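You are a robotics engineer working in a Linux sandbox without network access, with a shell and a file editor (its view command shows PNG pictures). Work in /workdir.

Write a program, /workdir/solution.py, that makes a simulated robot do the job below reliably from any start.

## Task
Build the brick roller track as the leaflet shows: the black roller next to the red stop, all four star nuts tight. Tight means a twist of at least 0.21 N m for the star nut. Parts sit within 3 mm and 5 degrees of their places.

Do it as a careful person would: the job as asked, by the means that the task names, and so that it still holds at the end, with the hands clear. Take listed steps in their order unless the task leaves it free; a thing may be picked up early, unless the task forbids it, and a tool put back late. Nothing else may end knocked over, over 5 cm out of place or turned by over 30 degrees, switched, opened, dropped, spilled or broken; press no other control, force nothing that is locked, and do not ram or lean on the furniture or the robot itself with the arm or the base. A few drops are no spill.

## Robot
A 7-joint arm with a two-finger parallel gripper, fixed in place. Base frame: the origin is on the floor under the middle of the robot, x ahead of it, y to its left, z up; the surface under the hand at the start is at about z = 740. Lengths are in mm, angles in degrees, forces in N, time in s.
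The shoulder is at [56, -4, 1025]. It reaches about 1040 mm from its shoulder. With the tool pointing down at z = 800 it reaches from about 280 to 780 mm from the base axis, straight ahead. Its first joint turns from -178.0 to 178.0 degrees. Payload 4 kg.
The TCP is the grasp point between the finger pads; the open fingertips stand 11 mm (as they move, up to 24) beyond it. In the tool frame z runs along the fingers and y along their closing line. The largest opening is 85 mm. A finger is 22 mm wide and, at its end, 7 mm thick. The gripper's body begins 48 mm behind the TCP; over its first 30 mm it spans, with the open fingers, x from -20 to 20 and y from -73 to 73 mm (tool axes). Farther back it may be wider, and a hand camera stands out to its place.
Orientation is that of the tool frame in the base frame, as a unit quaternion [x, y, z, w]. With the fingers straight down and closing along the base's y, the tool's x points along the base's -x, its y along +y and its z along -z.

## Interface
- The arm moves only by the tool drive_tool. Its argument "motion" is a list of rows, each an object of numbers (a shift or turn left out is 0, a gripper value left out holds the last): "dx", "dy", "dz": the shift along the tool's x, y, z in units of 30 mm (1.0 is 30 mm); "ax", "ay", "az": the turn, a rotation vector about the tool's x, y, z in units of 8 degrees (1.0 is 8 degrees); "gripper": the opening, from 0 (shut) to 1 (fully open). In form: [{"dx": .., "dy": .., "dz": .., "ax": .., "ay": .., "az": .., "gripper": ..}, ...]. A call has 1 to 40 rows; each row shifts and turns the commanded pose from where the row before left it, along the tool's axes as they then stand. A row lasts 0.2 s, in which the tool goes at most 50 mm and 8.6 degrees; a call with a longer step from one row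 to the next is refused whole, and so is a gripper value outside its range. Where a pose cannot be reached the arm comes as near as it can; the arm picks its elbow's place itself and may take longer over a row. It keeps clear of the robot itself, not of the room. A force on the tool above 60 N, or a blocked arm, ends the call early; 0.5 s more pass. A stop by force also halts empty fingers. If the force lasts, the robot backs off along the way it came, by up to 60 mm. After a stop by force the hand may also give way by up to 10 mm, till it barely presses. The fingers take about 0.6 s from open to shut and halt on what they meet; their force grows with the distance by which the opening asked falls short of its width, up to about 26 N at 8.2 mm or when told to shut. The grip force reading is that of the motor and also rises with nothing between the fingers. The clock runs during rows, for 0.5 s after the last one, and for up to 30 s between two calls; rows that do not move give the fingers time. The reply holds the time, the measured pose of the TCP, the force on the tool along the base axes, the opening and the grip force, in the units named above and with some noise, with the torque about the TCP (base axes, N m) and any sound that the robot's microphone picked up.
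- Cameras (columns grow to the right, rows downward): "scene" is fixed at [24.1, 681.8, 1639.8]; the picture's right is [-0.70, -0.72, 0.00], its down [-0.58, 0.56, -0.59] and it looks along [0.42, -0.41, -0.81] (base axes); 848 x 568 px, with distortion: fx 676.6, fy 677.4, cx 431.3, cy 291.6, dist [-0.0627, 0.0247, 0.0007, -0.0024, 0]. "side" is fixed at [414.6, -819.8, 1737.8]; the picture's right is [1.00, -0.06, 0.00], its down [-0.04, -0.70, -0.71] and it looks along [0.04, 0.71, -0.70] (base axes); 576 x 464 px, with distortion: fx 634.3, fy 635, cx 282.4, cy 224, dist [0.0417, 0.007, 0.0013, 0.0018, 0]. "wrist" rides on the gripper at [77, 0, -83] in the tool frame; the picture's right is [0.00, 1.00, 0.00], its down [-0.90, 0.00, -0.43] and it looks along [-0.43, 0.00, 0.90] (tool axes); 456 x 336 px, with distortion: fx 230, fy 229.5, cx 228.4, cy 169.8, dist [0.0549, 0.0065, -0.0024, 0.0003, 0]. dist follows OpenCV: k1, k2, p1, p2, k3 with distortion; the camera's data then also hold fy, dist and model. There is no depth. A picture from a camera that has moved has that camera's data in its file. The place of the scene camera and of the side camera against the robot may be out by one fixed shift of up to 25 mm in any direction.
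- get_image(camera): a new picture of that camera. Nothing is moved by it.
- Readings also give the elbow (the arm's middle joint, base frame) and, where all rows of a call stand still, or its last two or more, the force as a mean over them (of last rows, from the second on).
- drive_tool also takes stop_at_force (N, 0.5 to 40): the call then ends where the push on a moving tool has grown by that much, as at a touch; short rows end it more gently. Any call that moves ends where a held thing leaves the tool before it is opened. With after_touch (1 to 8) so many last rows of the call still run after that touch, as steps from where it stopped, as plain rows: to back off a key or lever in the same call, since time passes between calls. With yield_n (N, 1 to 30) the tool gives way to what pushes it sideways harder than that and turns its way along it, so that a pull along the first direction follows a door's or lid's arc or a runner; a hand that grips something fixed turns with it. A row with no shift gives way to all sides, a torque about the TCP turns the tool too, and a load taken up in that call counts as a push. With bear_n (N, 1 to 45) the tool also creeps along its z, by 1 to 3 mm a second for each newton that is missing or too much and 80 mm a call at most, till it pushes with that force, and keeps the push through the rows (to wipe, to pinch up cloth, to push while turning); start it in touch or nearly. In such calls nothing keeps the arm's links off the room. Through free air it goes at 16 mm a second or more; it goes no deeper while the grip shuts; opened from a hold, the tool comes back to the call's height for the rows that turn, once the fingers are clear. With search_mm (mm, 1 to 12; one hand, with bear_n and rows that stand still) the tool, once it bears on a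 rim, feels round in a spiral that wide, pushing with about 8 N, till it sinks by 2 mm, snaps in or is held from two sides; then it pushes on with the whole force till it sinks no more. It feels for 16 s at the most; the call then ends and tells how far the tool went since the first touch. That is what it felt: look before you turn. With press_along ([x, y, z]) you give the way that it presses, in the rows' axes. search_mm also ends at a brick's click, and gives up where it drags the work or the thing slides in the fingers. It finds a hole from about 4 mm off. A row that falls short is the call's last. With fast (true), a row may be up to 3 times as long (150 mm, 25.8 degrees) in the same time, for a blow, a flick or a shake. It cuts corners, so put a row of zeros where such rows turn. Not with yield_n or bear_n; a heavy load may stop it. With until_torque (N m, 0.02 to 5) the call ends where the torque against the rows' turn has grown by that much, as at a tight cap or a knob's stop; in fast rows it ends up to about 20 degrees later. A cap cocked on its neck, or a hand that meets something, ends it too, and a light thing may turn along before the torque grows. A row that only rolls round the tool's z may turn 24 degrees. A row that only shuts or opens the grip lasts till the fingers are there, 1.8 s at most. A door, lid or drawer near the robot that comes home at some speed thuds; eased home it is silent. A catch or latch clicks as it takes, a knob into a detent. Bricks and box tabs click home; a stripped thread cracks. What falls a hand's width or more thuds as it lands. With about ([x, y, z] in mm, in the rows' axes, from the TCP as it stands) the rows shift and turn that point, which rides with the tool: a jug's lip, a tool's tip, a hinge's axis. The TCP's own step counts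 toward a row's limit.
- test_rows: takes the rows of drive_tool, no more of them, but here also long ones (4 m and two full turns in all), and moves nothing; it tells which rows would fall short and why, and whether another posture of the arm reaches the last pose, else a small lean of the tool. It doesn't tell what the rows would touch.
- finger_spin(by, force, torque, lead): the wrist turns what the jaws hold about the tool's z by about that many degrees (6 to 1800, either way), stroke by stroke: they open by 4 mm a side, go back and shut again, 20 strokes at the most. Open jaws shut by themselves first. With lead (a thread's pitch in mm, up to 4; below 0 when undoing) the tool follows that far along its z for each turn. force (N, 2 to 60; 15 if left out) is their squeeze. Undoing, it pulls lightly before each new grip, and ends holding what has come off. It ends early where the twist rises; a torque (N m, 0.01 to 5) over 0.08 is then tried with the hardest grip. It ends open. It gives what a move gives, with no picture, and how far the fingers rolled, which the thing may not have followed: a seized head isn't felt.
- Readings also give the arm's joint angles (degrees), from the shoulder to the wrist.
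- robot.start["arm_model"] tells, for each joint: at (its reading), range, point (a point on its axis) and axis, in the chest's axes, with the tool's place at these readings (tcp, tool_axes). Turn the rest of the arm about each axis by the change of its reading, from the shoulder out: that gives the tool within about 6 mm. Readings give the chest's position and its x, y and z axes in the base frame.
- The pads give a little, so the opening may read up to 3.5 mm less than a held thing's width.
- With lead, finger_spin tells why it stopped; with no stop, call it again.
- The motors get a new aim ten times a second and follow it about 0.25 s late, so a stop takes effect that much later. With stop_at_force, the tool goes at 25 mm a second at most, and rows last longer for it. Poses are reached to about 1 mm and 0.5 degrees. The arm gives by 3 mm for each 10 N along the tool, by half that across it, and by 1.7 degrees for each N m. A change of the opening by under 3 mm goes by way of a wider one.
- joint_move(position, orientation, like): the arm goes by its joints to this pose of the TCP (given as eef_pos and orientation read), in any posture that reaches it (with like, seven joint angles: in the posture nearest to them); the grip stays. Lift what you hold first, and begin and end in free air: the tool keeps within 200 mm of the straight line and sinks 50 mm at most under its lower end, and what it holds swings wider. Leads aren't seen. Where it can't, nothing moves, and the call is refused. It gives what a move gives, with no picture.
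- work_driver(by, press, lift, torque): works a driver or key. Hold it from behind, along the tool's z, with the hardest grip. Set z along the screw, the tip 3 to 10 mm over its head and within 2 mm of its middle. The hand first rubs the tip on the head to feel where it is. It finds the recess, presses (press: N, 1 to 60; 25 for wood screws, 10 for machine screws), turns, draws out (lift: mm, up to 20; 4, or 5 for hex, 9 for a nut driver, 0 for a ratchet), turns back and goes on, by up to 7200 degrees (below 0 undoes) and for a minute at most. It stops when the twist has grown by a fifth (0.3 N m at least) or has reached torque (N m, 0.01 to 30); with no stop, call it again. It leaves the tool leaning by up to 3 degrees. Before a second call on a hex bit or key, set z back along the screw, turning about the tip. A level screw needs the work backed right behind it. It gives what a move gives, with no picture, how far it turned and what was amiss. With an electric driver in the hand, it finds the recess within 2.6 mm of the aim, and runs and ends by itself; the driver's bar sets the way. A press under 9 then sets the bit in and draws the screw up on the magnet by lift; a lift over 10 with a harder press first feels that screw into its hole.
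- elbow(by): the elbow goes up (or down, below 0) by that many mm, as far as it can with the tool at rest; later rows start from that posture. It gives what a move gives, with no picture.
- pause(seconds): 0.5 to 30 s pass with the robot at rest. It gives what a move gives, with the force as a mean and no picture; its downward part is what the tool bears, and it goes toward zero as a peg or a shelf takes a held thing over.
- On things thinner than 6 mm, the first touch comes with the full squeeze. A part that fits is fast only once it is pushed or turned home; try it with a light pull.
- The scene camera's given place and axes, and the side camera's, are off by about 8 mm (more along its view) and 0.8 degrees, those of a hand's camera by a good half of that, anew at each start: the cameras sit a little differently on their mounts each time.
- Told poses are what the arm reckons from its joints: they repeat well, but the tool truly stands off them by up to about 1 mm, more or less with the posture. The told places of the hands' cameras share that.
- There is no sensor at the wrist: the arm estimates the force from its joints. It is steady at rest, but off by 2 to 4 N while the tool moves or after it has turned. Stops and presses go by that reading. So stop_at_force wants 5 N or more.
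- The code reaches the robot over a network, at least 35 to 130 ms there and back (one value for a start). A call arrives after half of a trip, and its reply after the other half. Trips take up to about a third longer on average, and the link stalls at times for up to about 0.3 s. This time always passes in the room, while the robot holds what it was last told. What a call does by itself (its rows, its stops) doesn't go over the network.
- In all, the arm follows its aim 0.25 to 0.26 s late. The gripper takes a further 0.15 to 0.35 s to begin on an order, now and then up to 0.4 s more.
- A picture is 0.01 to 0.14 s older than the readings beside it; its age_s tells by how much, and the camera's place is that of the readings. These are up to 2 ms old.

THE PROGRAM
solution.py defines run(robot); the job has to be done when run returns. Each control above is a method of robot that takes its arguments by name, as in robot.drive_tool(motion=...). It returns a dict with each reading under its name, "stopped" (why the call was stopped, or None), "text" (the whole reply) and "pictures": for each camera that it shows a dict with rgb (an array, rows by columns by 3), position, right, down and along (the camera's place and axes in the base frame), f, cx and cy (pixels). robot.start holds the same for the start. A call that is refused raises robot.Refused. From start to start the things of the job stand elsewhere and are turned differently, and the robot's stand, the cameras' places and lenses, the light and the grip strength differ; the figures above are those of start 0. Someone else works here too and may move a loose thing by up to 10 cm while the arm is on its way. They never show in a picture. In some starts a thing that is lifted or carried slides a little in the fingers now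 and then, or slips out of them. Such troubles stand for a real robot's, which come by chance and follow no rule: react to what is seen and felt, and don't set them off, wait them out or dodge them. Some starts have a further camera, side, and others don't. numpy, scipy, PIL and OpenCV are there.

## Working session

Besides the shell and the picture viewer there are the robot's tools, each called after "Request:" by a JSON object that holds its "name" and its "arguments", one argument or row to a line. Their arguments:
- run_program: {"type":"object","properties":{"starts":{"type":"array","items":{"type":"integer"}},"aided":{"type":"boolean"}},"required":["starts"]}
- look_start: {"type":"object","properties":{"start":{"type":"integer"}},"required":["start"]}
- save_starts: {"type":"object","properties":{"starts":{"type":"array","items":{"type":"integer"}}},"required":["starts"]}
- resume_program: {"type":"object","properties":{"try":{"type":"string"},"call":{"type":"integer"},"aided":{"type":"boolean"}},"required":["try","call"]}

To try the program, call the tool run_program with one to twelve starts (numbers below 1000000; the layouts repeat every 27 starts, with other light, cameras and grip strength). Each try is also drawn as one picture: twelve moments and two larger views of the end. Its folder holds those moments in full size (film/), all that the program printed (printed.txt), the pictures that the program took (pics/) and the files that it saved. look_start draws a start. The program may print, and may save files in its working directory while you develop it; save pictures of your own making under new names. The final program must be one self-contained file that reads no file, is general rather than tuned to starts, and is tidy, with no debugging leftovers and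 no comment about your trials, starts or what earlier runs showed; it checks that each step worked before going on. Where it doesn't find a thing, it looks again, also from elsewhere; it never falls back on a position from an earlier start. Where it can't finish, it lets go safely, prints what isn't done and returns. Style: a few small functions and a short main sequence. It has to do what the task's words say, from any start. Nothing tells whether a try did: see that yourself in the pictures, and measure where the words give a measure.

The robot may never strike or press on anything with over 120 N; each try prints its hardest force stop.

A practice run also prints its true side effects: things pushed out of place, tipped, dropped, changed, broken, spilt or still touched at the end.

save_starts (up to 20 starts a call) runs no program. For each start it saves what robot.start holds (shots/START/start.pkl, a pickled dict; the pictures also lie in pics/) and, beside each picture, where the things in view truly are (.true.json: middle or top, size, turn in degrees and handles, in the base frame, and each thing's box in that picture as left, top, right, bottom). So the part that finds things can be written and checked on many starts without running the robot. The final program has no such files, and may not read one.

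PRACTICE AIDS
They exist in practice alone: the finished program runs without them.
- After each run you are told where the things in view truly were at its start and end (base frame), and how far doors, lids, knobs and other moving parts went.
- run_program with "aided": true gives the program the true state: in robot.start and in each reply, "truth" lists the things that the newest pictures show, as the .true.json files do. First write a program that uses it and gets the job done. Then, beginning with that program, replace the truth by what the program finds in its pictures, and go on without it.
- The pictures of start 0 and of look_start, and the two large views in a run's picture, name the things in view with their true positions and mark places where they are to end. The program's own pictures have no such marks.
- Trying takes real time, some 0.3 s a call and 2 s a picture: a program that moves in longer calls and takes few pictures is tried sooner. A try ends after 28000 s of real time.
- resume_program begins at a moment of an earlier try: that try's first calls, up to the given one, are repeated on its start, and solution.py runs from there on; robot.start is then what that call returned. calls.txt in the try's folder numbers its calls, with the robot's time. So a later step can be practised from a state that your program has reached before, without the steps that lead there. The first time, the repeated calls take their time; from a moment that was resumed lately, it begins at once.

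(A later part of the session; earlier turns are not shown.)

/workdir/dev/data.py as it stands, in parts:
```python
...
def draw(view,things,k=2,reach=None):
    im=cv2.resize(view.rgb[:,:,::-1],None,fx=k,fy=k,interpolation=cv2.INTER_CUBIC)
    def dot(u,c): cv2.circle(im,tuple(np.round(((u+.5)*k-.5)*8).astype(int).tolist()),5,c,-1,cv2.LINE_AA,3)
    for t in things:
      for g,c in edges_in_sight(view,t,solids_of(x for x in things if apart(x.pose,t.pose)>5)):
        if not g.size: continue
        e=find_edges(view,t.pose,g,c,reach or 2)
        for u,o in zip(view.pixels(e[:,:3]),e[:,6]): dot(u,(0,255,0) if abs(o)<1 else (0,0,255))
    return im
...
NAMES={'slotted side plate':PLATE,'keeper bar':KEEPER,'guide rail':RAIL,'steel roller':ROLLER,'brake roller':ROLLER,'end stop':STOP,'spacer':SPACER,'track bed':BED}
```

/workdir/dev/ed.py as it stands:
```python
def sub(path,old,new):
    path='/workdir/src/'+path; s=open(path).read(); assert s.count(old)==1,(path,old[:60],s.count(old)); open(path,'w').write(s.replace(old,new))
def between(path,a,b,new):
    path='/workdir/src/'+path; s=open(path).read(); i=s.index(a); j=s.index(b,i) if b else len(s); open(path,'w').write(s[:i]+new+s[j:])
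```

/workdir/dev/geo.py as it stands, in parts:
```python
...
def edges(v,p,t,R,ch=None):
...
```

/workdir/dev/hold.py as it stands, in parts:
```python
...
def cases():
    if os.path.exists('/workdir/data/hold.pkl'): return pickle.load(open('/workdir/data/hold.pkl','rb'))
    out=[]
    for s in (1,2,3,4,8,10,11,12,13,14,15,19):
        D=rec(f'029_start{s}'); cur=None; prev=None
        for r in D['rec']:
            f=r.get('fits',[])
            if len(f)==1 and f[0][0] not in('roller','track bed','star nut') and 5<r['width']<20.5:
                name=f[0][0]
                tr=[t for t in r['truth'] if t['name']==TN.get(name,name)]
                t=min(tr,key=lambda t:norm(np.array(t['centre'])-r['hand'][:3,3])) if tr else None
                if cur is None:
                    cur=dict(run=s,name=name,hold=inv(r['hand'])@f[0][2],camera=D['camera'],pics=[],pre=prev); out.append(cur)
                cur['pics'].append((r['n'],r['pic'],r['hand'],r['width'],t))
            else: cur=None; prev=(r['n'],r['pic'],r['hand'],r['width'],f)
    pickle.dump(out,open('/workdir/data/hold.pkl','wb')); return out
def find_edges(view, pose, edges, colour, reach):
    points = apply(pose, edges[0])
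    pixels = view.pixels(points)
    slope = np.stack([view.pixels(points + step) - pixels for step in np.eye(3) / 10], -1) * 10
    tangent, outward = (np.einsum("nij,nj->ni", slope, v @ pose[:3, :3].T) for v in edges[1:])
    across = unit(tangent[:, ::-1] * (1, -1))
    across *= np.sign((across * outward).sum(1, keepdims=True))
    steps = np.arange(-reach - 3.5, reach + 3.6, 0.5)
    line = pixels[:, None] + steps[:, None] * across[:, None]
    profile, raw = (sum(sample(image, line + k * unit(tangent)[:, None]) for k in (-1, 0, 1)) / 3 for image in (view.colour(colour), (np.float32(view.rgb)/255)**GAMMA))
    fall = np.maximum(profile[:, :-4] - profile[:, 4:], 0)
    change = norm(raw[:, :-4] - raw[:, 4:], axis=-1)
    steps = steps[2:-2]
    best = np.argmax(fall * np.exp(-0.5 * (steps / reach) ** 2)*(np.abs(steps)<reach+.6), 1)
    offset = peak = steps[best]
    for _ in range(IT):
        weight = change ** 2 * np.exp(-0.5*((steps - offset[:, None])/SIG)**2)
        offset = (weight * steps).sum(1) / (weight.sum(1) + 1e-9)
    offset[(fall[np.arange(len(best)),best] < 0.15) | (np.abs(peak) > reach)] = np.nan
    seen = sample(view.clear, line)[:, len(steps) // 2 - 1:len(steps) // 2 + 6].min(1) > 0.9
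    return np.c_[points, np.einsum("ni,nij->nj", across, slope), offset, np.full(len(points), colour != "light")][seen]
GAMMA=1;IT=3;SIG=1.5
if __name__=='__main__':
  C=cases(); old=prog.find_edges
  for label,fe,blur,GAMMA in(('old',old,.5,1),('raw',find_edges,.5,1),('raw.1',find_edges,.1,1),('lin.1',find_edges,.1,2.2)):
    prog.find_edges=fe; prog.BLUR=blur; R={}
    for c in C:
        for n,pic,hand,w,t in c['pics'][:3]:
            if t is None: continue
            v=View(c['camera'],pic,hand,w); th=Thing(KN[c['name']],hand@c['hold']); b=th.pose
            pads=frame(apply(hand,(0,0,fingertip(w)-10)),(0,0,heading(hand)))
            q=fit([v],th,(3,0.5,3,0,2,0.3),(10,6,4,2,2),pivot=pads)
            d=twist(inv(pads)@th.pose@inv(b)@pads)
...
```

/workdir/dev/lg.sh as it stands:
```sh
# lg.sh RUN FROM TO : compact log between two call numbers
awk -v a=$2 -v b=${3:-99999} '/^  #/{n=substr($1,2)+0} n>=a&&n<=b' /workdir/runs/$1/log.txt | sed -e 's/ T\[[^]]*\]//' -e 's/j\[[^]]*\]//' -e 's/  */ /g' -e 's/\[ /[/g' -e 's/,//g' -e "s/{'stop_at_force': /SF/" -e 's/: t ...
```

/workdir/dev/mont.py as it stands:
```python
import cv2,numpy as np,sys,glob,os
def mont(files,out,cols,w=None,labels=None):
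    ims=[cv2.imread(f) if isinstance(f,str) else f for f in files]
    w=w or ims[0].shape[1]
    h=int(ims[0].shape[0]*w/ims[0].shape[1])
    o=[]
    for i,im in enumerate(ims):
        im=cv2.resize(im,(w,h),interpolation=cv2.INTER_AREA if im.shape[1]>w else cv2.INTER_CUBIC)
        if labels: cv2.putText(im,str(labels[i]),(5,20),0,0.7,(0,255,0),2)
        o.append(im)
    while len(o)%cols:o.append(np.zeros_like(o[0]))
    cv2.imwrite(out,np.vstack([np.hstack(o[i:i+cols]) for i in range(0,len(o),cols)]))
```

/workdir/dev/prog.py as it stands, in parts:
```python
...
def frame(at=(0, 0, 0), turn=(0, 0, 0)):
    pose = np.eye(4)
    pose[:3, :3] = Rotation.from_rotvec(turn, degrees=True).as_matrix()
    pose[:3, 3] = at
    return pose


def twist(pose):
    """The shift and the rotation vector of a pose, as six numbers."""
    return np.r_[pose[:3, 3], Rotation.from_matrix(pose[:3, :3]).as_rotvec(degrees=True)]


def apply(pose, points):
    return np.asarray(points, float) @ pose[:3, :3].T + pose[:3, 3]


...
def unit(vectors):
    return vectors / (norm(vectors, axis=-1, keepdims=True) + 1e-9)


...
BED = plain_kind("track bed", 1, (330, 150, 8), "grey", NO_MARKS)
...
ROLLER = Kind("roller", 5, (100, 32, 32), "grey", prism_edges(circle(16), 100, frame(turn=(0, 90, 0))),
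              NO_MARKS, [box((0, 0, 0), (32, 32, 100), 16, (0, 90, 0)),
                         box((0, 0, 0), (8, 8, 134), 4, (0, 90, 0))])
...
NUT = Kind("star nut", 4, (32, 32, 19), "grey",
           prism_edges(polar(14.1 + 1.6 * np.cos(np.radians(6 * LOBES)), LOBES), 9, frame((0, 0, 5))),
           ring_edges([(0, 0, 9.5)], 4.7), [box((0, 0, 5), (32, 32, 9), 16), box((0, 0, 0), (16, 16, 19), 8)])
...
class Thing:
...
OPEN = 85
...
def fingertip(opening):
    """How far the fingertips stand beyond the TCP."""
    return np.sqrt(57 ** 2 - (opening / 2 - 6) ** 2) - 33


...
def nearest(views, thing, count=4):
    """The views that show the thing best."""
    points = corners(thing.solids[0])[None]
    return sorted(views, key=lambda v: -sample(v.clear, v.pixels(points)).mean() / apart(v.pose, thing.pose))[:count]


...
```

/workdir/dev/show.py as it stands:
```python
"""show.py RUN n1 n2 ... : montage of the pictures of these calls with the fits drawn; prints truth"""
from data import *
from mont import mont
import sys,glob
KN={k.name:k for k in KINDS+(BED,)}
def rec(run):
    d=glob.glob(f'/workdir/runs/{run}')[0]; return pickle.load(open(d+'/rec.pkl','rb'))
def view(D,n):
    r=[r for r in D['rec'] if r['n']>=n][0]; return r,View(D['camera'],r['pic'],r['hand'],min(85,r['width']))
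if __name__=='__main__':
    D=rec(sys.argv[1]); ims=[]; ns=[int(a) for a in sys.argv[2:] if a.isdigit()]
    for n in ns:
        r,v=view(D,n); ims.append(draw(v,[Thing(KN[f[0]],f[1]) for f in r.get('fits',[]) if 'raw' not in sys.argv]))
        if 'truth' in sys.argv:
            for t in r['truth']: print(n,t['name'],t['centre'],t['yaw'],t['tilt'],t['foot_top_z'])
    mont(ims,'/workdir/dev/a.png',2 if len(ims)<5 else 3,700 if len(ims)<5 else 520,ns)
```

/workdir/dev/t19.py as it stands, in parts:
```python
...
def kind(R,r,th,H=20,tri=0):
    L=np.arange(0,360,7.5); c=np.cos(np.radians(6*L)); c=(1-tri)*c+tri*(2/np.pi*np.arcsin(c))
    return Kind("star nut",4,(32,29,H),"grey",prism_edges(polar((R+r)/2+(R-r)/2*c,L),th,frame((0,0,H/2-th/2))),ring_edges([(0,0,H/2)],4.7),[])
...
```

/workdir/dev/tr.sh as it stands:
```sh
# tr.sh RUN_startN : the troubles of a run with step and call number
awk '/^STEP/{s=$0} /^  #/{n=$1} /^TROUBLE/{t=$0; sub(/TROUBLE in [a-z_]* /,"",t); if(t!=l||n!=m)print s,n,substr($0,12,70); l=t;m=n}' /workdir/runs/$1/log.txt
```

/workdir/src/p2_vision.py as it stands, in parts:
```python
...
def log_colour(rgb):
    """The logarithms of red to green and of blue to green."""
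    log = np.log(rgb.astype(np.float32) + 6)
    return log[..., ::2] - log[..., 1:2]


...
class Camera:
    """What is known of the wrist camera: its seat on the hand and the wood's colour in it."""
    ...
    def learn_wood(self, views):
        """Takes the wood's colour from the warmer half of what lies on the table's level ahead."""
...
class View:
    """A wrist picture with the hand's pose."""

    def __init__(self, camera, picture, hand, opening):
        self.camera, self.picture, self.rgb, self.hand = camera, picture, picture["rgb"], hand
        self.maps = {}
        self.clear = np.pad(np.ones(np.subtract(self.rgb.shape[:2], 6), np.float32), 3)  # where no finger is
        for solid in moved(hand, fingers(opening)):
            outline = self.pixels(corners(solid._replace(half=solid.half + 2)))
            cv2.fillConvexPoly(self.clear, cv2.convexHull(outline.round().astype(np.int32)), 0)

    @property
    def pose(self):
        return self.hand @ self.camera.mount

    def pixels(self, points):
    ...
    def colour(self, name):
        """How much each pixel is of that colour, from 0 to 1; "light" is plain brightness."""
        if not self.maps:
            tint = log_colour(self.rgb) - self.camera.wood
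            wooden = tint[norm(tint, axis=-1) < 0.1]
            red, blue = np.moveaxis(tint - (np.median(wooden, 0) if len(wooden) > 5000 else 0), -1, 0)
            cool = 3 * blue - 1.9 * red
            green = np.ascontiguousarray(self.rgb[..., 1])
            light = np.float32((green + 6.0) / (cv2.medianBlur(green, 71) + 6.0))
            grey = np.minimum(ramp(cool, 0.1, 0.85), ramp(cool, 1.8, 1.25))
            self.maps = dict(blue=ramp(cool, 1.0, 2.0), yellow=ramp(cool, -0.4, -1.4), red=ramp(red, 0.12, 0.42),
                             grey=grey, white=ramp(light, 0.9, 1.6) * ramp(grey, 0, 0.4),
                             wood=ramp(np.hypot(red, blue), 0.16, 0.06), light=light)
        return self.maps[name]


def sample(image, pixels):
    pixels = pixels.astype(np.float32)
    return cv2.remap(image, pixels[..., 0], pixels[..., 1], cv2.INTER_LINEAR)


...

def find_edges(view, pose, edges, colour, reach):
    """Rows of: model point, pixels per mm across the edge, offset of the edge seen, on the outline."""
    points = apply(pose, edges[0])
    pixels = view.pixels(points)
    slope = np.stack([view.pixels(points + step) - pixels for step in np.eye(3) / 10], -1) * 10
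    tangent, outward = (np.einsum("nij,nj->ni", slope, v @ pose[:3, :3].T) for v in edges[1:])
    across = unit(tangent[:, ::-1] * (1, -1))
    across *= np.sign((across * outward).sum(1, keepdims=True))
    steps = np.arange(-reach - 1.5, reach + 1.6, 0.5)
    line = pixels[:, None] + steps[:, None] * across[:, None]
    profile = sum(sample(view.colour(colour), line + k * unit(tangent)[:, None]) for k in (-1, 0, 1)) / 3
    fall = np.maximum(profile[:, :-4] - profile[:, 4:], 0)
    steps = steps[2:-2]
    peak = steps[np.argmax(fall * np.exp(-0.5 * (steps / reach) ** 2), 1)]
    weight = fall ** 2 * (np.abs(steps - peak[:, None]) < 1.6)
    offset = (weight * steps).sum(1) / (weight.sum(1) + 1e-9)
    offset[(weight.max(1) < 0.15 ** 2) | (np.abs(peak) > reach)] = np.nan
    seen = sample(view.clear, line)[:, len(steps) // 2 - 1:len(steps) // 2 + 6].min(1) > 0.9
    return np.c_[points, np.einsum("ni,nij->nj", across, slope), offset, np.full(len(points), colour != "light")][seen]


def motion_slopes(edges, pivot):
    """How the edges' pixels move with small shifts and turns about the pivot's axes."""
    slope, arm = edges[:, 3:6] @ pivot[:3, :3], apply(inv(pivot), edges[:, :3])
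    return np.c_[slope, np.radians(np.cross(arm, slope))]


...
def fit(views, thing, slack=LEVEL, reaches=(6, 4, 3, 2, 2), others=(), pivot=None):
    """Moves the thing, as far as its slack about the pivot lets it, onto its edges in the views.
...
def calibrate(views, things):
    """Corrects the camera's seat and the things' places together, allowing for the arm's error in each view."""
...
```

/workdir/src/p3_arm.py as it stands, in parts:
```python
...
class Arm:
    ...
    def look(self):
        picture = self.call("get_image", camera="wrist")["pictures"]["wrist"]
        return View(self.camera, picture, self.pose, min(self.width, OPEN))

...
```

```bash
cd /workdir/dev; for p in "4 747" "19 523" "19 363" "12 1003" "10 653"; do set -- $p; echo == $p; awk -v a=$2 '/^  #/{n=substr($1,2)+0} n>=a && /^STOCK/{print; exit}' ../runs/029_start$1/log.txt | cut -c1-400; done; grep "^STOCK" ../runs/029_start12/log.txt | head -1 | cut -c1-900; sh lg.sh 029_start12 998 1030 | head -40
```

```text
== 4 747
STOCK 0.5s [(' nut', 644, 538, 750, -6), (' nut', 540, 384, 750, 18)]
== 19 523
STOCK 0.6s [(' nut', 803, 612, 750, 48), (' nut', 607, 675, 750, 6), (' nut', 527, -41, 750, 6), (' nut', 703, -182, 750, 3)]
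== 19 363
STOCK 2.6s [('rail', 615, -121, 747, 1), ('rail', 621, 530, 747, 175), ('acer', 622, 596, 750, 0), ('acer', 753, -228, 750, 0), ('acer', 585, 623, 750, 0), (' nut', 607, 675, 750, 14), (' nut', 803, 611, 750, 52), (' nut', 447, -172, 750, 46), (' nut', 704, -182, 750, 9)]
== 12 1003
STOCK 0.5s [(' nut', 644, 703, 750, 23)]
== 10 653
STOCK 13.5s [('late', 573, 29, 760, -1), ('late', 587, 475, 760, -1), ('rail', 589, -79, 747, 178), ('rail', 670, 603, 747, 174), ('stop', 546, 78, 775, -5), (' bar', 569, 530, 745, 6), (' bar', 605, -31, 745, 1), ('ller', 506, 200, 759, 0), ('ller', 506, 251, 759, 0), ('ller', 506, 149, 759, 0), ('ller', 507, 304, 759, 0, 'B'), ('ller', 506, 355, 759, 0), ('acer', 441, 92, 750, 0), ('acer', 482, 597, 750, 0), ('acer', 829, -58, 750, 0), ('acer', 436, 620, 750, 0), (' nut', 645, 704, 750, 14), (' nut', 562, 664, 750, 10), (' nut', 655, -138, 750, 20), (' nut', 721, -183, 750, 34)]
 #999 1 t1425 [556.6 656.9 768.9] F[-0.9 0.8 2.4] w30.8 
 #1000 5 t1427 [556.6 657.0 808.7] F[0.2 0.5 -1.4] w30.8 
 fit nut hand q0.70 d [0. 0.2 -0.5 0. -0.3 -0. ] at [561.8 660.1 788.8] 3.1 err []
 #1003 17 t1429 [577.4 523.0 890.3] F[1.2 2.0 1.5] w0.0 stopped in row 10: the held thing left the tool; the commanded pose is now the measured one
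TROUBLE in travel stopped in row 10: the held thing left the tool; the commanded pose is now the measured one
 #1004 1 t1430 [577.3 523.8 889.9] F[0.8 1.8 1.8] w0.0 
 #1005 1 t1431 [577.3 523.9 890.0] F[0.2 1.0 1.6] w8.1 
 #1006 4 t1433 [577.2 523.0 950.7] F[0.8 0.7 -0.2] w8.1 
UNWIND
 #1007 3 t1434 [561.0 499.8 1049.7] F[-0.7 -0.4 -0.8] w8.1 
 #1008 joint_move t1436 [535.7 413.0 1036.8] F[3.2 -0.1 0.0] w8.1 
 #1009 joint_move t1439 [376.0 379.3 1008.2] F[1.8 0.7 -0.1] w8.1 
 #1010 15 t1442 [442.2 -178.7 1078.9] F[0.8 -1.1 0.2] w85.2 
 #1012 7 t1444 [480.2 21.2 1078.7] F[1.5 -0.2 0.6] w84.8 
 #1014 7 t1446 [420.3 215.7 1079.2] F[0.8 -1.7 -0.6] w84.8 
 #1016 7 t1449 [276.9 358.9 1079.8] F[-0.2 -2.1 2.0] w84.8 
 #1018 7 t1451 [341.5 529.1 1080.3] F[0.3 0.4 1.3] w84.8 
 #1020 7 t1453 [491.9 415.8 1079.8] F[0.9 0.4 -0.2] w84.8 
 #1022 8 t1455 [624.3 204.2 1079.5] F[-0.8 0.5 1.2] w84.8 
 #1024 8 t1457 [660.7 -21.7 1079.5] F[0.5 1.6 1.6] w84.8 
 #1026 8 t1460 [609.3 -245.1 1078.9] F[1.0 1.8 0.7] w84.8 
 fit bed q0.86 d [-0.1 0.8 0. 0. 0. -0.1] at [655.3 272.7 744. ] -92.0 err [0.3 0.7 0. ]
 #1029 18 t1464 [614.1 243.6 944.8] F[-1.3 0.4 -0.3] w84.8 
```

```bash
cd /workdir/dev; python3 show.py 029_start12 1015 1017 1019 1021 raw
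```

```text
(no output)
```

View /workdir/dev/a.png

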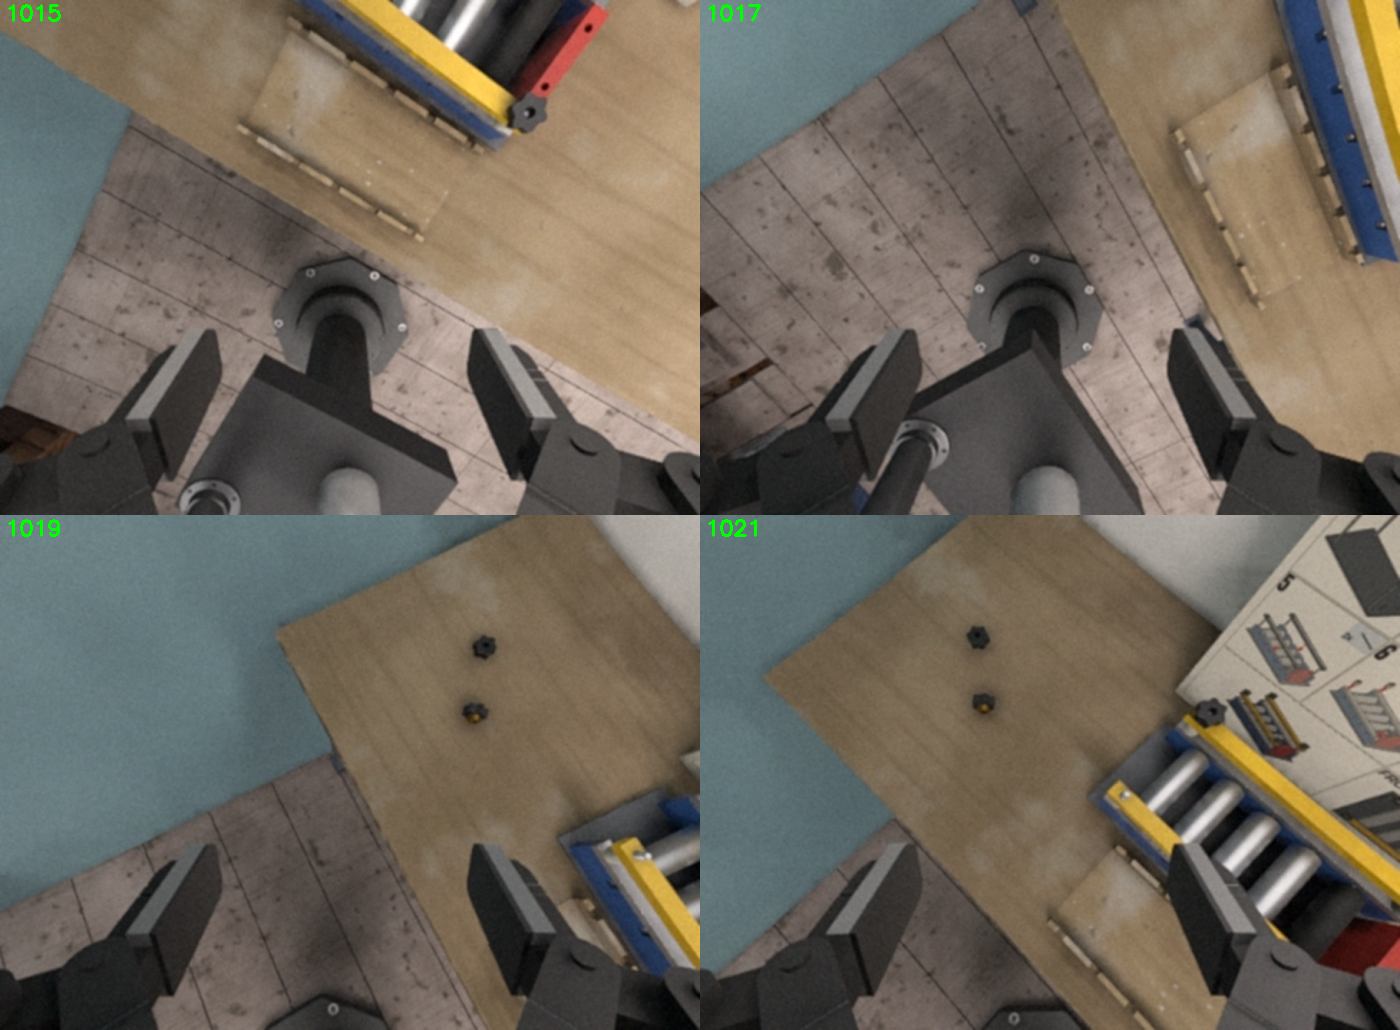

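```bash
cd /workdir/dev; nproc; sh lg.sh 029_start12 318 340 | cut -c1-130; sh tr.sh 029_start15 | head -5; grep "^STOCK" ../runs/029_start15/log.txt | sed -n '1p;$p' | cut -c1-900; python3 show.py 029_start12 327 331 raw
```

```text
2
 #320 17 t376 [594.9 294.3 878.9] F[-0.6 0.9 -0.5] w16.0 
 lineup
 fit bar hand q0.51 d [0. 0.2 0.4 0. 0. -0. ] at [594.1 274.6 857.4] -92.0 err [0.1 -1.4 0.4]
 #322 3 t377 [594.1 294.9 874.0] F[-1.1 2.2 -1.9] w16.0 
 #323 3 t378 [594.2 294.9 873.9] F[-0.9 2.1 -2.1] w16.0 
 #324 6 t380 [594.7 294.6 869.3] F[0.7 -0.3 2.6] w16.0 SF12} stopped in row 5
 fit bar hand q0.51 d [0. 0.1 0.4 -0. -0.1 0. ] at [593.8 274.8 847.8] -92.1 err [0.8 -2.2 -0.2]
 #326 4 t381 [594.5 294.7 873.7] F[0.2 1.3 -2.2] w16.0 
 lineup
 fit bar hand q0.51 d [-0. 0.2 0.2 -0. -0.2 0. ] at [593.7 275.1 851.9] -92.0 err [0.7 -1.9 -0.1]
 #328 3 t383 [594.8 293.1 874.5] F[0.7 -0.1 -2.5] w16.0 
 #329 3 t384 [594.5 292.6 873.5] F[1.4 0.0 -1.8] w16.0 
 #330 3 t385 [594.5 292.6 874.1] F[1.8 0.6 -1.9] w16.0 
 #331 6 t387 [594.1 292.3 862.0] F[-1.3 -0.9 1.2] w16.0 SF12} 
 fit bar hand q0.49 d [-0. 0.2 0.2 -0. -0.2 0.1] at [593.1 272.8 840.1] -92.1 err [0.1 -1.2 0.1]
TROUBLE in enter the track bed is not where it was seen
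 #333 6 t389 [594.6 292.4 892.1] F[0.5 -0.7 -2.5] w16.0 SF20} 
 #335 17 t393 [535.0 -216.0 793.4] F[-0.1 -2.8 -2.5] w16.0 
 fit bar hand q1.00 d [0. -0. 0.3 0. -0.2 0.1] at [550.1 -228.6 771.7] -39.7 err [1.1 -1.6 1.7]
 #337 4 t395 [534.2 -215.5 774.8] F[-1.0 -0.3 -0.7] w16.0 
 #338 5 t397 [534.8 -215.7 768.4] F[-1.0 -2.1 4.7] w16.0 SF10} 
 #339 1 t397 [534.7 -215.6 768.5] F[0.3 -1.8 -1.6] w16.0 
 #340 1 t398 [534.8 -215.6 768.5] F[-0.3 -1.1 -1.3] w24.4 
STEP 257 rear keeper bar #257 fetch the keeper bar cannot be taken where it lies
STEP 257 rear keeper bar #296 fetch the keeper bar cannot be taken where it lies
STEP 257 rear keeper bar #336 fetch the keeper bar cannot be taken where it lies
STEP 257 rear keeper bar #376 fetch the keeper bar cannot be taken where it lies
STEP 257 rear keeper bar #416 fetch the keeper bar cannot be taken where it lies
STOCK 12.3s [('late', 635, 60, 760, 0), ('late', 525, 547, 760, 173), ('rail', 555, -33, 747, -1), ('rail', 587, 622, 747, 8), ('stop', 443, 124, 775, -10), (' bar', 558, 15, 745, 2), (' bar', 575, 781, 745, 178), ('ller', 453, 249, 759, 0), ('ller', 453, 301, 759, 0), ('ller', 453, 198, 759, 0), ('ller', 454, 354, 759, 0, 'B'), ('ller', 453, 404, 759, 0), ('acer', 516, 129, 750, 0), ('acer', 598, 702, 750, 0), ('acer', 408, 493, 750, 0), ('acer', 777, -68, 750, 0), (' nut', 738, 712, 750, 40), (' nut', 518, 702, 750, 38), (' nut', 743, 15, 750, 24), (' nut', 570, -90, 750, 29)]
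STOCK 4.9s [('rail', 556, -33, 747, 0), ('rail', 587, 622, 747, 8), (' bar', 576, 781, 745, 178), ('acer', 599, 702, 750, 0), ('acer', 408, 493, 750, 0), ('acer', 777, -67, 750, 1), ('acer', 516, 130, 750, 2), (' nut', 518, 703, 750, -8), (' nut', 738, 712, 750, 25), (' nut', 743, 16, 750, 20), (' nut', 570, -90, 750, 27)]
```

View /workdir/dev/a.png

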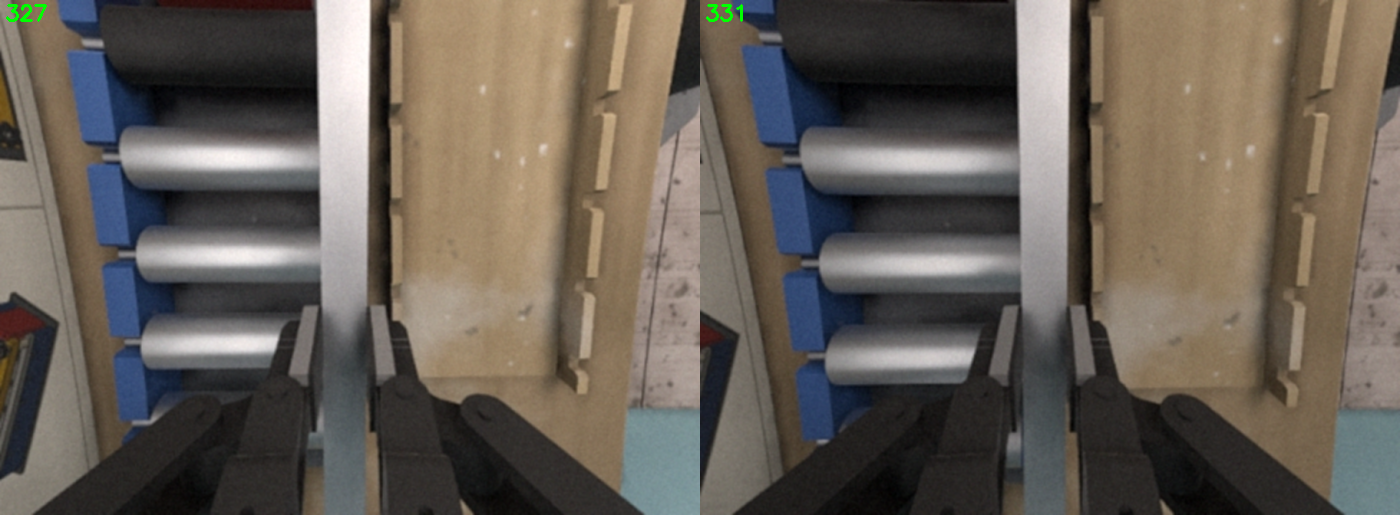

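```bash
cd /workdir/dev; cp -r ../src src_029; cat ed.py build.sh; cat > e1.py <<'E'
from ed import *
between('p2_vision.py','    steps = np.arange(-reach - 1.5, reach + 1.6, 0.5)','    seen = sample(view.clear','''    steps = np.arange(-reach - 3.5, reach + 3.6, 0.5)
    line = pixels[:, None] + steps[:, None] * across[:, None]
    profile, plain = (sum(sample(image, line + k * unit(tangent)[:, None]) for k in (-1, 0, 1)) / 3
                      for image in (view.colour(colour), view.rgb))
    steps, change = steps[2:-2], norm(plain[:, :-4] - plain[:, 4:], axis=-1)
    fall = (profile[:, :-4] - profile[:, 4:]) * (np.abs(steps) < reach + 0.6)
    peak = np.argmax(fall * np.exp(-0.5 * (steps / reach) ** 2), 1)
    offset = steps[peak]
    for _ in range(3):  # the plain picture places an edge without the bias of the colour maps
        weight = change ** 2 * np.exp(-0.5 * ((steps - offset[:, None]) / 1.5) ** 2) + 1e-9
        offset = np.average(np.broadcast_to(steps, weight.shape), 1, weight)
    offset[(fall[np.arange(len(peak)), peak] < 0.15) | (np.abs(steps[peak]) > reach)] = np.nan
''')
sub('p2_vision.py','''self.camera, self.picture, self.rgb, self.hand = camera, picture, picture["rgb"], hand''','''self.camera, self.picture, self.rgb, self.hand = camera, picture, np.float32(picture["rgb"]), hand''')
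sub('p2_vision.py','''green = np.ascontiguousarray(self.rgb[..., 1])''','''green = self.rgb[..., 1].astype(np.uint8)''')
E
python3 e1.py; sh build.sh; cat > acc.py <<'E'
"""accuracy of exploration on the recorded runs"""
from show import *
import prog,time
def explore_off(run):
    D=rec(run); first=min(D['states']); R=[r for r in D['rec'] if r['n']<=first]
    cam=D['camera']; p=R[0]['pic']
    cam=Camera(dict(eef_pos=R[0]['hand'][:3,3],orientation=Rotation.from_matrix(R[0]['hand'][:3,:3]).as_quat(),pictures={'wrist':p}))
    V=[View(cam,r['pic'],r['hand'],min(85,r['width'])) for r in R]; cam.learn_wood(V[:9])
    bp,top,room,loose,seated=pickle.loads(D['states'][first])[1:]
    bed=Thing(BED,bp); L=[Thing(KN[n],p,k) for n,p,k in loose]
    calibrate(V[:14],[bed]); q={}
    for t in L: q.setdefault(t.kind.name,[]).append((fit_nut if t.kind is NUT else fit)(nearest(V[:14],t),t))
    calibrate(V,[bed]+[t for t in L if t.kind is not ROLLER])
    tr=[t for r in R for t in r['truth']]; E={}
    for t in [bed]+L:
        c=[x['centre'] for x in tr if NAMES.get(x['name']) is t.kind]
        if c: E.setdefault(t.kind.name,[]).append(min([t.pose[:2,3]-x[:2] for x in c],key=norm))
    return q,E
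if __name__=='__main__':
    if sys.argv[1]=='old':
        import importlib.util; s=open('src_029/p2_vision.py').read(); a=s.index('def find_edges'); exec(s[a:s.index('def motion_slopes')],vars(prog))
    else: prog.BLUR=float(sys.argv[1])
    Q={};EE={}
    for s in (1,2,3,4,8,10,11,12,13,14,15,19):
        q,E=explore_off(f'029_start{s}')
        for k in q: Q.setdefault(k,[]).extend(q[k])
        for k in E: EE.setdefault(k,[]).extend(E[k])
    for k in list(Q)+['track bed']: print(sys.argv[1],k,'q mean %.2f min %.2f'%(np.mean(Q.get(k,0)),np.min(Q.get(k,0))),'rms %.2f max %.1f'%(np.sqrt(np.mean(np.square(EE.get(k,0)))),np.abs(EE.get(k,0)).max()))
E
(python3 acc.py old > o1.txt 2>&1 &) ; python3 acc.py 0.5; python3 acc.py 0.1; cat o1.txt
```

```text
def sub(path,old,new):
    path='/workdir/src/'+path; s=open(path).read(); assert s.count(old)==1,(path,old[:60],s.count(old)); open(path,'w').write(s.replace(old,new))
def between(path,a,b,new):
    path='/workdir/src/'+path; s=open(path).read(); i=s.index(a); j=s.index(b,i) if b else len(s); open(path,'w').write(s[:i]+new+s[j:])
cd /workdir; cat src/p*.py > dev/prog.py
0.5 side plate q mean 0.75 min 0.55 rms 0.69 max 1.6
0.5 guide rail q mean 0.79 min 0.63 rms 0.92 max 2.5
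0.5 end stop q mean 0.81 min 0.66 rms 0.46 max 0.9
0.5 keeper bar q mean 0.70 min 0.52 rms 0.97 max 3.5
0.5 roller q mean 0.63 min 0.42 rms 1.77 max 5.6
0.5 spacer q mean 0.64 min 0.43 rms 91.09 max 387.8
0.5 star nut q mean 0.79 min 0.62 rms 0.00 max 0.0
0.5 track bed q mean 0.00 min 0.00 rms 0.68 max 1.3
0.1 side plate q mean 0.78 min 0.65 rms 0.73 max 1.9
0.1 guide rail q mean 0.78 min 0.57 rms 1.03 max 3.0
0.1 end stop q mean 0.82 min 0.68 rms 0.50 max 1.0
0.1 keeper bar q mean 0.69 min 0.49 rms 0.89 max 2.0
0.1 roller q mean 0.57 min 0.36 rms 1.01 max 6.2
0.1 spacer q mean 0.57 min 0.32 rms 91.11 max 387.7
0.1 star nut q mean 0.80 min 0.62 rms 0.00 max 0.0
0.1 track bed q mean 0.00 min 0.00 rms 0.72 max 1.4
old side plate q mean 0.85 min 0.75 rms 0.78 max 2.0
old guide rail q mean 0.94 min 0.69 rms 0.97 max 2.2
old end stop q mean 0.91 min 0.80 rms 0.50 max 1.1
old keeper bar q mean 0.82 min 0.71 rms 0.93 max 2.6
old roller q mean 0.84 min 0.71 rms 0.71 max 2.0
old spacer q mean 0.84 min 0.72 rms 91.28 max 388.8
old star nut q mean 0.91 min 0.64 rms 0.00 max 0.0
old track bed q mean 0.00 min 0.00 rms 0.75 max 1.5
```

```bash
cd /workdir/dev; cp src_029/p2_vision.py ../src/; cat > e1.py <<'E'
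from ed import *
between('p2_vision.py','def find_edges','def motion_slopes','''def find_edges(view, pose, edges, colour, reach):
    """Rows of: model point, pixels per mm across the edge, offset of the edge seen, placed by colour."""
    points = apply(pose, edges[0])
    pixels = view.pixels(points)
    slope = np.stack([view.pixels(points + step) - pixels for step in np.eye(3) / 10], -1) * 10
    tangent, outward = (np.einsum("nij,nj->ni", slope, v @ pose[:3, :3].T) for v in edges[1:])
    across = unit(tangent[:, ::-1] * (1, -1))
    across *= np.sign((across * outward).sum(1, keepdims=True))
    steps = np.arange(-reach - 1.5, reach + 1.6, 0.5)
    line = pixels[:, None] + steps[:, None] * across[:, None]
    steps = steps[2:-2]

    def falls(image):
        profile = sum(sample(image, line + k * unit(tangent)[:, None]) for k in (-1, 0, 1)) / 3
        return profile[:, :-4] - profile[:, 4:]

    def centre(weight):
        return (weight * steps).sum(1) / (weight.sum(1) + 1e-9)

    fall = np.maximum(falls(view.colour(colour)), 0)
    peak = steps[np.argmax(fall * np.exp(-0.5 * (steps / reach) ** 2), 1)]
    weight = fall ** 2 * (np.abs(steps - peak[:, None]) < 1.6)
    offset = centre(weight)
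    for _ in range(3 * view.close):  # where nothing crowds an edge, the plain picture places it best
        offset = centre((falls(view.rgb) ** 2).sum(-1) * np.exp(-0.5 * ((steps - offset[:, None]) / 1.5) ** 2))
    offset[(weight.max(1) < 0.15 ** 2) | (np.abs(peak) > reach)] = np.nan
    seen = sample(view.clear, line)[:, len(steps) // 2 - 1:len(steps) // 2 + 6].min(1) > 0.9
    by_colour = np.full(len(points), colour != "light" and not view.close)
    return np.c_[points, np.einsum("ni,nij->nj", across, slope), offset, by_colour][seen]


''')
sub('p2_vision.py','''    """A wrist picture with the hand's pose."""

    def __init__(self, camera, picture, hand, opening):
        self.camera, self.picture, self.rgb, self.hand = camera, picture, picture["rgb"], hand
        self.maps = {}''','''    """A wrist picture with the hand's pose; a close one is of a part in the hand."""

    def __init__(self, camera, picture, hand, opening, close=False):
        self.camera, self.picture, self.hand, self.close = camera, picture, hand, close
        self.rgb, self.maps = np.float32(picture["rgb"]), {}''')
sub('p2_vision.py','''green = np.ascontiguousarray(self.rgb[..., 1])''','''green = self.rgb[..., 1].astype(np.uint8)''')
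sub('p2_vision.py','np.log(rgb.astype(np.float32) + 6)','np.log(rgb + 6)')
sub('p3_arm.py','min(self.width, OPEN))','min(self.width, OPEN), close=bool(self.load))')
E
python3 e1.py; sh build.sh; sed -i 's/im=cv2.resize(view.rgb\[:,:,::-1\]/im=cv2.resize(np.uint8(view.rgb[:,:,::-1])/' data.py; cat > hold2.py <<'E'
from hold import *
C=cases()
for slack,reaches in(((1,.5,3,0,2,.3),(10,6,4,3,3)),((1,.5,3,0,2,.3),(10,6,4,2,2)),((.1,.5,.1,0,2,.3),(10,6,4,3,3))):
    R={}; print(slack,reaches)
    for c in C:
        for n,pic,hand,w,t in c['pics'][:3]:
            if t is None: continue
            v=View(c['camera'],pic,hand,w,True); th=Thing(KN[c['name']],hand@c['hold']); b=th.pose
            pads=hand@frame((0,0,fingertip(w)-10))
            q=fit([v],th,slack,reaches,pivot=pads)
            d=twist(inv(pads)@th.pose@inv(b)@pads)
            e0=pads[:3,:3].T@(t['centre']-b[:3,3])
            if norm(e0)>10 or q<.4: continue
            if norm(e0[[0,2]])>3.3 or d[2]>2 or abs(d[4])>.9 or t['tilt']>2: print('   ',c['run'],n,c['name'],'tilt %.0f'%np.degrees(np.arcsin(hand[2,0])),'true',e0[[0,2]].round(1),t['tilt'],'est',d[[0,2,4]].round(1),'q%.2f'%q)
            else: R.setdefault(c['name'],[]).append(d[[0,2,4]])
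    for k,v in sorted(R.items()): print('  ',k,len(v),'mean',np.mean(v,0),'sd',np.std(v,0))
E
python3 hold2.py
```

```text
(1, 0.5, 3, 0, 2, 0.3) (10, 6, 4, 3, 3)
    1 54 side plate tilt 10 true [ 0.1 -0.3] 0 est [-0.1  5.9  4.2] q0.75
    1 57 side plate tilt 10 true [ 0.3 -0.2] 0 est [-0.1  3.6  2.8] q0.85
    1 395 spacer tilt 30 true [-0.3  0.5] 1 est [ 0.3 -0.4  1.2] q0.64
    1 398 spacer tilt 30 true [-0.5  0.4] 0 est [ 0.4 -0.5  1. ] q0.64
    2 63 side plate tilt 10 true [-0.   0.2] 0 est [0.1 5.1 4.2] q0.73
    2 70 side plate tilt 10 true [ 0.5 -0.1] 0 est [0.1 5.2 4.5] q0.74
    2 104 side plate tilt 10 true [ 0.1 -1. ] 0 est [0.2 4.5 4.3] q0.67
    2 111 side plate tilt 10 true [-0.4  0.2] 0 est [0.2 4.5 4.4] q0.68
    2 281 keeper bar tilt 35 true [-0.1  0.8] 4 est [ 0.7 -1.2  3.1] q0.83
    2 392 guide rail tilt 7 true [0.2 0.4] 3 est [ 0.  -1.4  0.7] q0.97
    3 252 keeper bar tilt 13 true [0.1 0.4] 3 est [ 0.  -0.9  0.5] q0.74
    3 374 guide rail tilt 6 true [-1.4 -0.9] 0 est [ 0.1 -3.3  1.8] q1.00
    3 488 guide rail tilt 45 true [-1.2 -3.4] 0 est [ 0.2 -1.2 -0.7] q0.95
    8 122 end stop tilt 10 true [-0.1  3.8] 0 est [-0.7  3.9 -0.2] q1.00
    8 125 end stop tilt 10 true [-0.7  3.9] 0 est [-0.8  4.  -0.2] q1.00
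    8 364 keeper bar tilt 15 true [ 0.3 -1.1] 3 est [ 0.  -1.   1.1] q0.79
    10 425 guide rail tilt 7 true [ 0.4 -0.3] 0 est [ 0.  -1.5  1.7] q1.00
    10 535 guide rail tilt 45 true [-1.2  2.7] 0 est [-0.1  0.9 -1. ] q0.99
    10 541 guide rail tilt 46 true [-1.2  2.3] 0 est [-0.   1.2 -1.6] q1.00
    11 63 side plate tilt 10 true [-0.5 -0.5] 0 est [ 0.6 -0.8  1.4] q0.92
    11 67 side plate tilt 10 true [-0.4 -0.2] 0 est [ 0.5 -0.6  1.2] q0.89
    12 410 keeper bar tilt 35 true [ 0.6 -0.1] 0 est [ 0.3  3.2 -0.3] q0.97
    12 413 keeper bar tilt 35 true [0.8 4.9] 1 est [ 0.2  1.6 -0.5] q0.78
    12 416 keeper bar tilt 35 true [1.2 4.9] 0 est [0.3 1.3 0.2] q0.78
    12 596 guide rail tilt 55 true [0.6 1.3] 0 est [ 0.2  2.2 -0.5] q0.99
    12 599 guide rail tilt 55 true [-0.6  8.4] 1 est [ 0.2  2.4 -0.6] q1.00
    12 605 guide rail tilt 55 true [-0.6  7.9] 0 est [0.3 2.3 0.1] q1.00
    13 64 side plate tilt 10 true [0.8 0.7] 0 est [-0.1  4.9  4. ] q0.79
    13 69 side plate tilt 9 true [-0.1 -0.2] 0 est [-0.1  5.4  4.8] q0.90
    14 63 side plate tilt 10 true [ 0.1 -0.5] 0 est [0.  5.1 4. ] q0.96
    14 350 spacer tilt 45 true [0.3 0.7] 0 est [0.1 0.2 2.3] q1.00
    15 63 side plate tilt 10 true [0.7 0.9] 0 est [-0.1  4.4  3.2] q0.83
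    15 66 side plate tilt 10 true [ 0.6 -0.2] 1 est [0.  4.3 3.4] q0.74
   end stop 34 mean [-0.3   0.37 -0.27] sd [0.29 0.35 0.22]
   guide rail 55 mean [ 0.1  -0.25  0.  ] sd [0.12 0.99 0.34]
   keeper bar 63 mean [ 0.08  0.35 -0.04] sd [0.12 0.75 0.26]
   side plate 61 mean [-0.03  0.15  0.24] sd [0.18 0.49 0.26]
   spacer 83 mean [ 0.05 -0.06  0.24] sd [0.18 0.29 0.33]
(1, 0.5, 3, 0, 2, 0.3) (10, 6, 4, 2, 2)
    1 54 side plate tilt 10 true [ 0.1 -0.3] 0 est [-0.2  4.5  2.9] q0.72
    2 281 keeper bar tilt 35 true [-0.1  0.8] 4 est [ 0.6 -1.2  3.1] q0.83
    2 392 guide rail tilt 7 true [0.2 0.4] 3 est [ 0.  -1.   0.7] q0.91
    3 252 keeper bar tilt 13 true [0.1 0.4] 3 est [ 0.  -0.8  0.5] q0.74
    3 374 guide rail tilt 6 true [-1.4 -0.9] 0 est [ 0.  -2.3  1.3] q0.63
    3 488 guide rail tilt 45 true [-1.2 -3.4] 0 est [ 0.1 -0.9 -0.6] q0.91
    8 122 end stop tilt 10 true [-0.1  3.8] 0 est [-0.7  3.9 -0.2] q1.00
    8 125 end stop tilt 10 true [-0.7  3.9] 0 est [-0.7  3.9 -0.2] q1.00
    8 364 keeper bar tilt 15 true [ 0.3 -1.1] 3 est [ 0.  -0.9  1. ] q0.76
    10 425 guide rail tilt 7 true [ 0.4 -0.3] 0 est [ 0.  -1.5  1.5] q0.97
    10 535 guide rail tilt 45 true [-1.2  2.7] 0 est [-0.1  1.  -1. ] q0.98
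    10 541 guide rail tilt 46 true [-1.2  2.3] 0 est [-0.1  1.1 -1.6] q1.00
    11 63 side plate tilt 10 true [-0.5 -0.5] 0 est [ 0.6 -0.8  1.4] q0.93
    11 67 side plate tilt 10 true [-0.4 -0.2] 0 est [ 0.5 -0.6  1.1] q0.89
    12 410 keeper bar tilt 35 true [ 0.6 -0.1] 0 est [ 0.2  2.7 -0.2] q0.97
    12 413 keeper bar tilt 35 true [0.8 4.9] 1 est [ 0.1  1.1 -0.5] q0.75
    12 416 keeper bar tilt 35 true [1.2 4.9] 0 est [0.2 1.  0.3] q0.78
    12 599 guide rail tilt 55 true [-0.6  8.4] 1 est [ 0.1  2.  -0.5] q1.00
    12 605 guide rail tilt 55 true [-0.6  7.9] 0 est [0.2 1.9 0.1] q1.00
    14 350 spacer tilt 45 true [0.3 0.7] 0 est [0.1 0.2 2. ] q1.00
    15 127 end stop tilt 10 true [ 0.8 -0.3] 0 est [-0.5  0.6 -0.9] q0.98
   end stop 33 mean [-0.28  0.36 -0.24] sd [0.29 0.35 0.19]
   guide rail 56 mean [ 0.08 -0.16 -0.  ] sd [0.1  0.9  0.31]
   keeper bar 64 mean [ 0.05  0.32 -0.03] sd [0.09 0.68 0.25]
   side plate 71 mean [-0.01  0.03  0.25] sd [0.18 0.52 0.23]
   spacer 86 mean [ 0.04 -0.05  0.19] sd [0.15 0.27 0.29]
(0.1, 0.5, 0.1, 0, 2, 0.3) (10, 6, 4, 3, 3)
    1 238 keeper bar tilt 15 true [ 0.2 -0.3] 0 est [-0.   0.  -1.3] q1.00
    2 104 side plate tilt 10 true [ 0.1 -1. ] 0 est [ 0. -0.  1.] q0.74
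    2 111 side plate tilt 10 true [-0.4  0.2] 0 est [ 0. -0.  1.] q0.75
    2 254 keeper bar tilt 14 true [1.  0.1] 1 est [ 0.  -0.   0.9] q0.63
    2 257 keeper bar tilt 13 true [0.2 0.6] 2 est [ 0. -0.  1.] q0.66
    2 281 keeper bar tilt 35 true [-0.1  0.8] 4 est [ 0.  -0.   3.6] q0.83
    2 372 spacer tilt 35 true [ 0.9 -0.1] 1 est [0.  0.  1.2] q0.59
    2 389 guide rail tilt 9 true [0.7 0.2] 1 est [ 0. -0.  1.] q1.00
    2 392 guide rail tilt 7 true [0.2 0.4] 3 est [ 0.  -0.   1.4] q0.97
    3 252 keeper bar tilt 13 true [0.1 0.4] 3 est [ 0.  -0.   0.9] q0.74
    3 370 guide rail tilt 8 true [-0.9 -0.1] 2 est [ 0.  -0.   1.4] q1.00
    3 374 guide rail tilt 6 true [-1.4 -0.9] 0 est [ 0.  -0.   3.6] q1.00
    3 488 guide rail tilt 45 true [-1.2 -3.4] 0 est [ 0.  -0.  -0.5] q0.95
    4 265 keeper bar tilt 15 true [-0.1 -0.4] 0 est [-0.   0.  -1.1] q1.00
    8 122 end stop tilt 10 true [-0.1  3.8] 0 est [ 0.1  0.  -2.6] q0.69
    8 125 end stop tilt 10 true [-0.7  3.9] 0 est [ 0.1  0.  -2.7] q0.66
    8 358 keeper bar tilt 15 true [-0.6  0.3] 0 est [-0.   0.  -0.9] q1.00
    8 364 keeper bar tilt 15 true [ 0.3 -1.1] 3 est [ 0.  -0.   1.7] q0.79
    10 425 guide rail tilt 7 true [ 0.4 -0.3] 0 est [ 0.  -0.   2.7] q1.00
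    10 535 guide rail tilt 45 true [-1.2  2.7] 0 est [-0.   0.  -1.1] q0.99
    10 541 guide rail tilt 46 true [-1.2  2.3] 0 est [-0.   0.  -1.7] q1.00
    11 63 side plate tilt 10 true [-0.5 -0.5] 0 est [ 0.  -0.   1.1] q0.87
    11 331 spacer tilt 10 true [0.2 0.3] 0 est [-0.  -0.   1.5] q0.66
    11 336 spacer tilt 10 true [ 0.5 -0.4] 1 est [-0. -0.  2.] q0.56
    11 421 guide rail tilt 8 true [ 0.9 -0.3] 2 est [ 0.  -0.   1.1] q0.92
    12 413 keeper bar tilt 35 true [0.8 4.9] 1 est [ 0.   0.  -0.5] q0.75
    12 416 keeper bar tilt 35 true [1.2 4.9] 0 est [0.  0.  0.3] q0.77
    12 511 spacer tilt 15 true [-2.5  0.3] 1 est [-0.1 -0.   2.2] q0.84
    12 514 spacer tilt 15 true [-2.2 -0.2] 1 est [-0.1 -0.1  1.8] q0.82
    12 577 guide rail tilt 9 true [0.2 1.1] 2 est [ 0.  -0.   0.9] q0.97
    12 582 guide rail tilt 8 true [0.1 0.9] 2 est [ 0. -0.  1.] q1.00
    12 599 guide rail tilt 55 true [-0.6  8.4] 1 est [ 0.   0.  -0.5] q1.00
    12 605 guide rail tilt 55 true [-0.6  7.9] 0 est [0.  0.  0.2] q1.00
    14 350 spacer tilt 45 true [0.3 0.7] 0 est [0.1 0.  2.1] q1.00
    14 388 guide rail tilt 8 true [-1.   0.2] 2 est [ 0.  -0.   1.3] q1.00
    14 395 guide rail tilt 8 true [-1.1 -0.5] 2 est [ 0.  -0.   1.3] q1.00
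    19 478 guide rail tilt 8 true [-0.6 -0.5] 2 est [ 0.  -0.   1.3] q1.00
   end stop 34 mean [-0.01  0.01 -0.18] sd [0.04 0.03 0.19]
   guide rail 48 mean [ 0.    0.   -0.05] sd [0.   0.   0.29]
   keeper bar 60 mean [ 0.    0.   -0.03] sd [0.   0.   0.39]
   side plate 71 mean [-0.    0.    0.19] sd [0.02 0.01 0.32]
   spacer 79 mean [0.01 0.01 0.1 ] sd [0.02 0.02 0.38]
```

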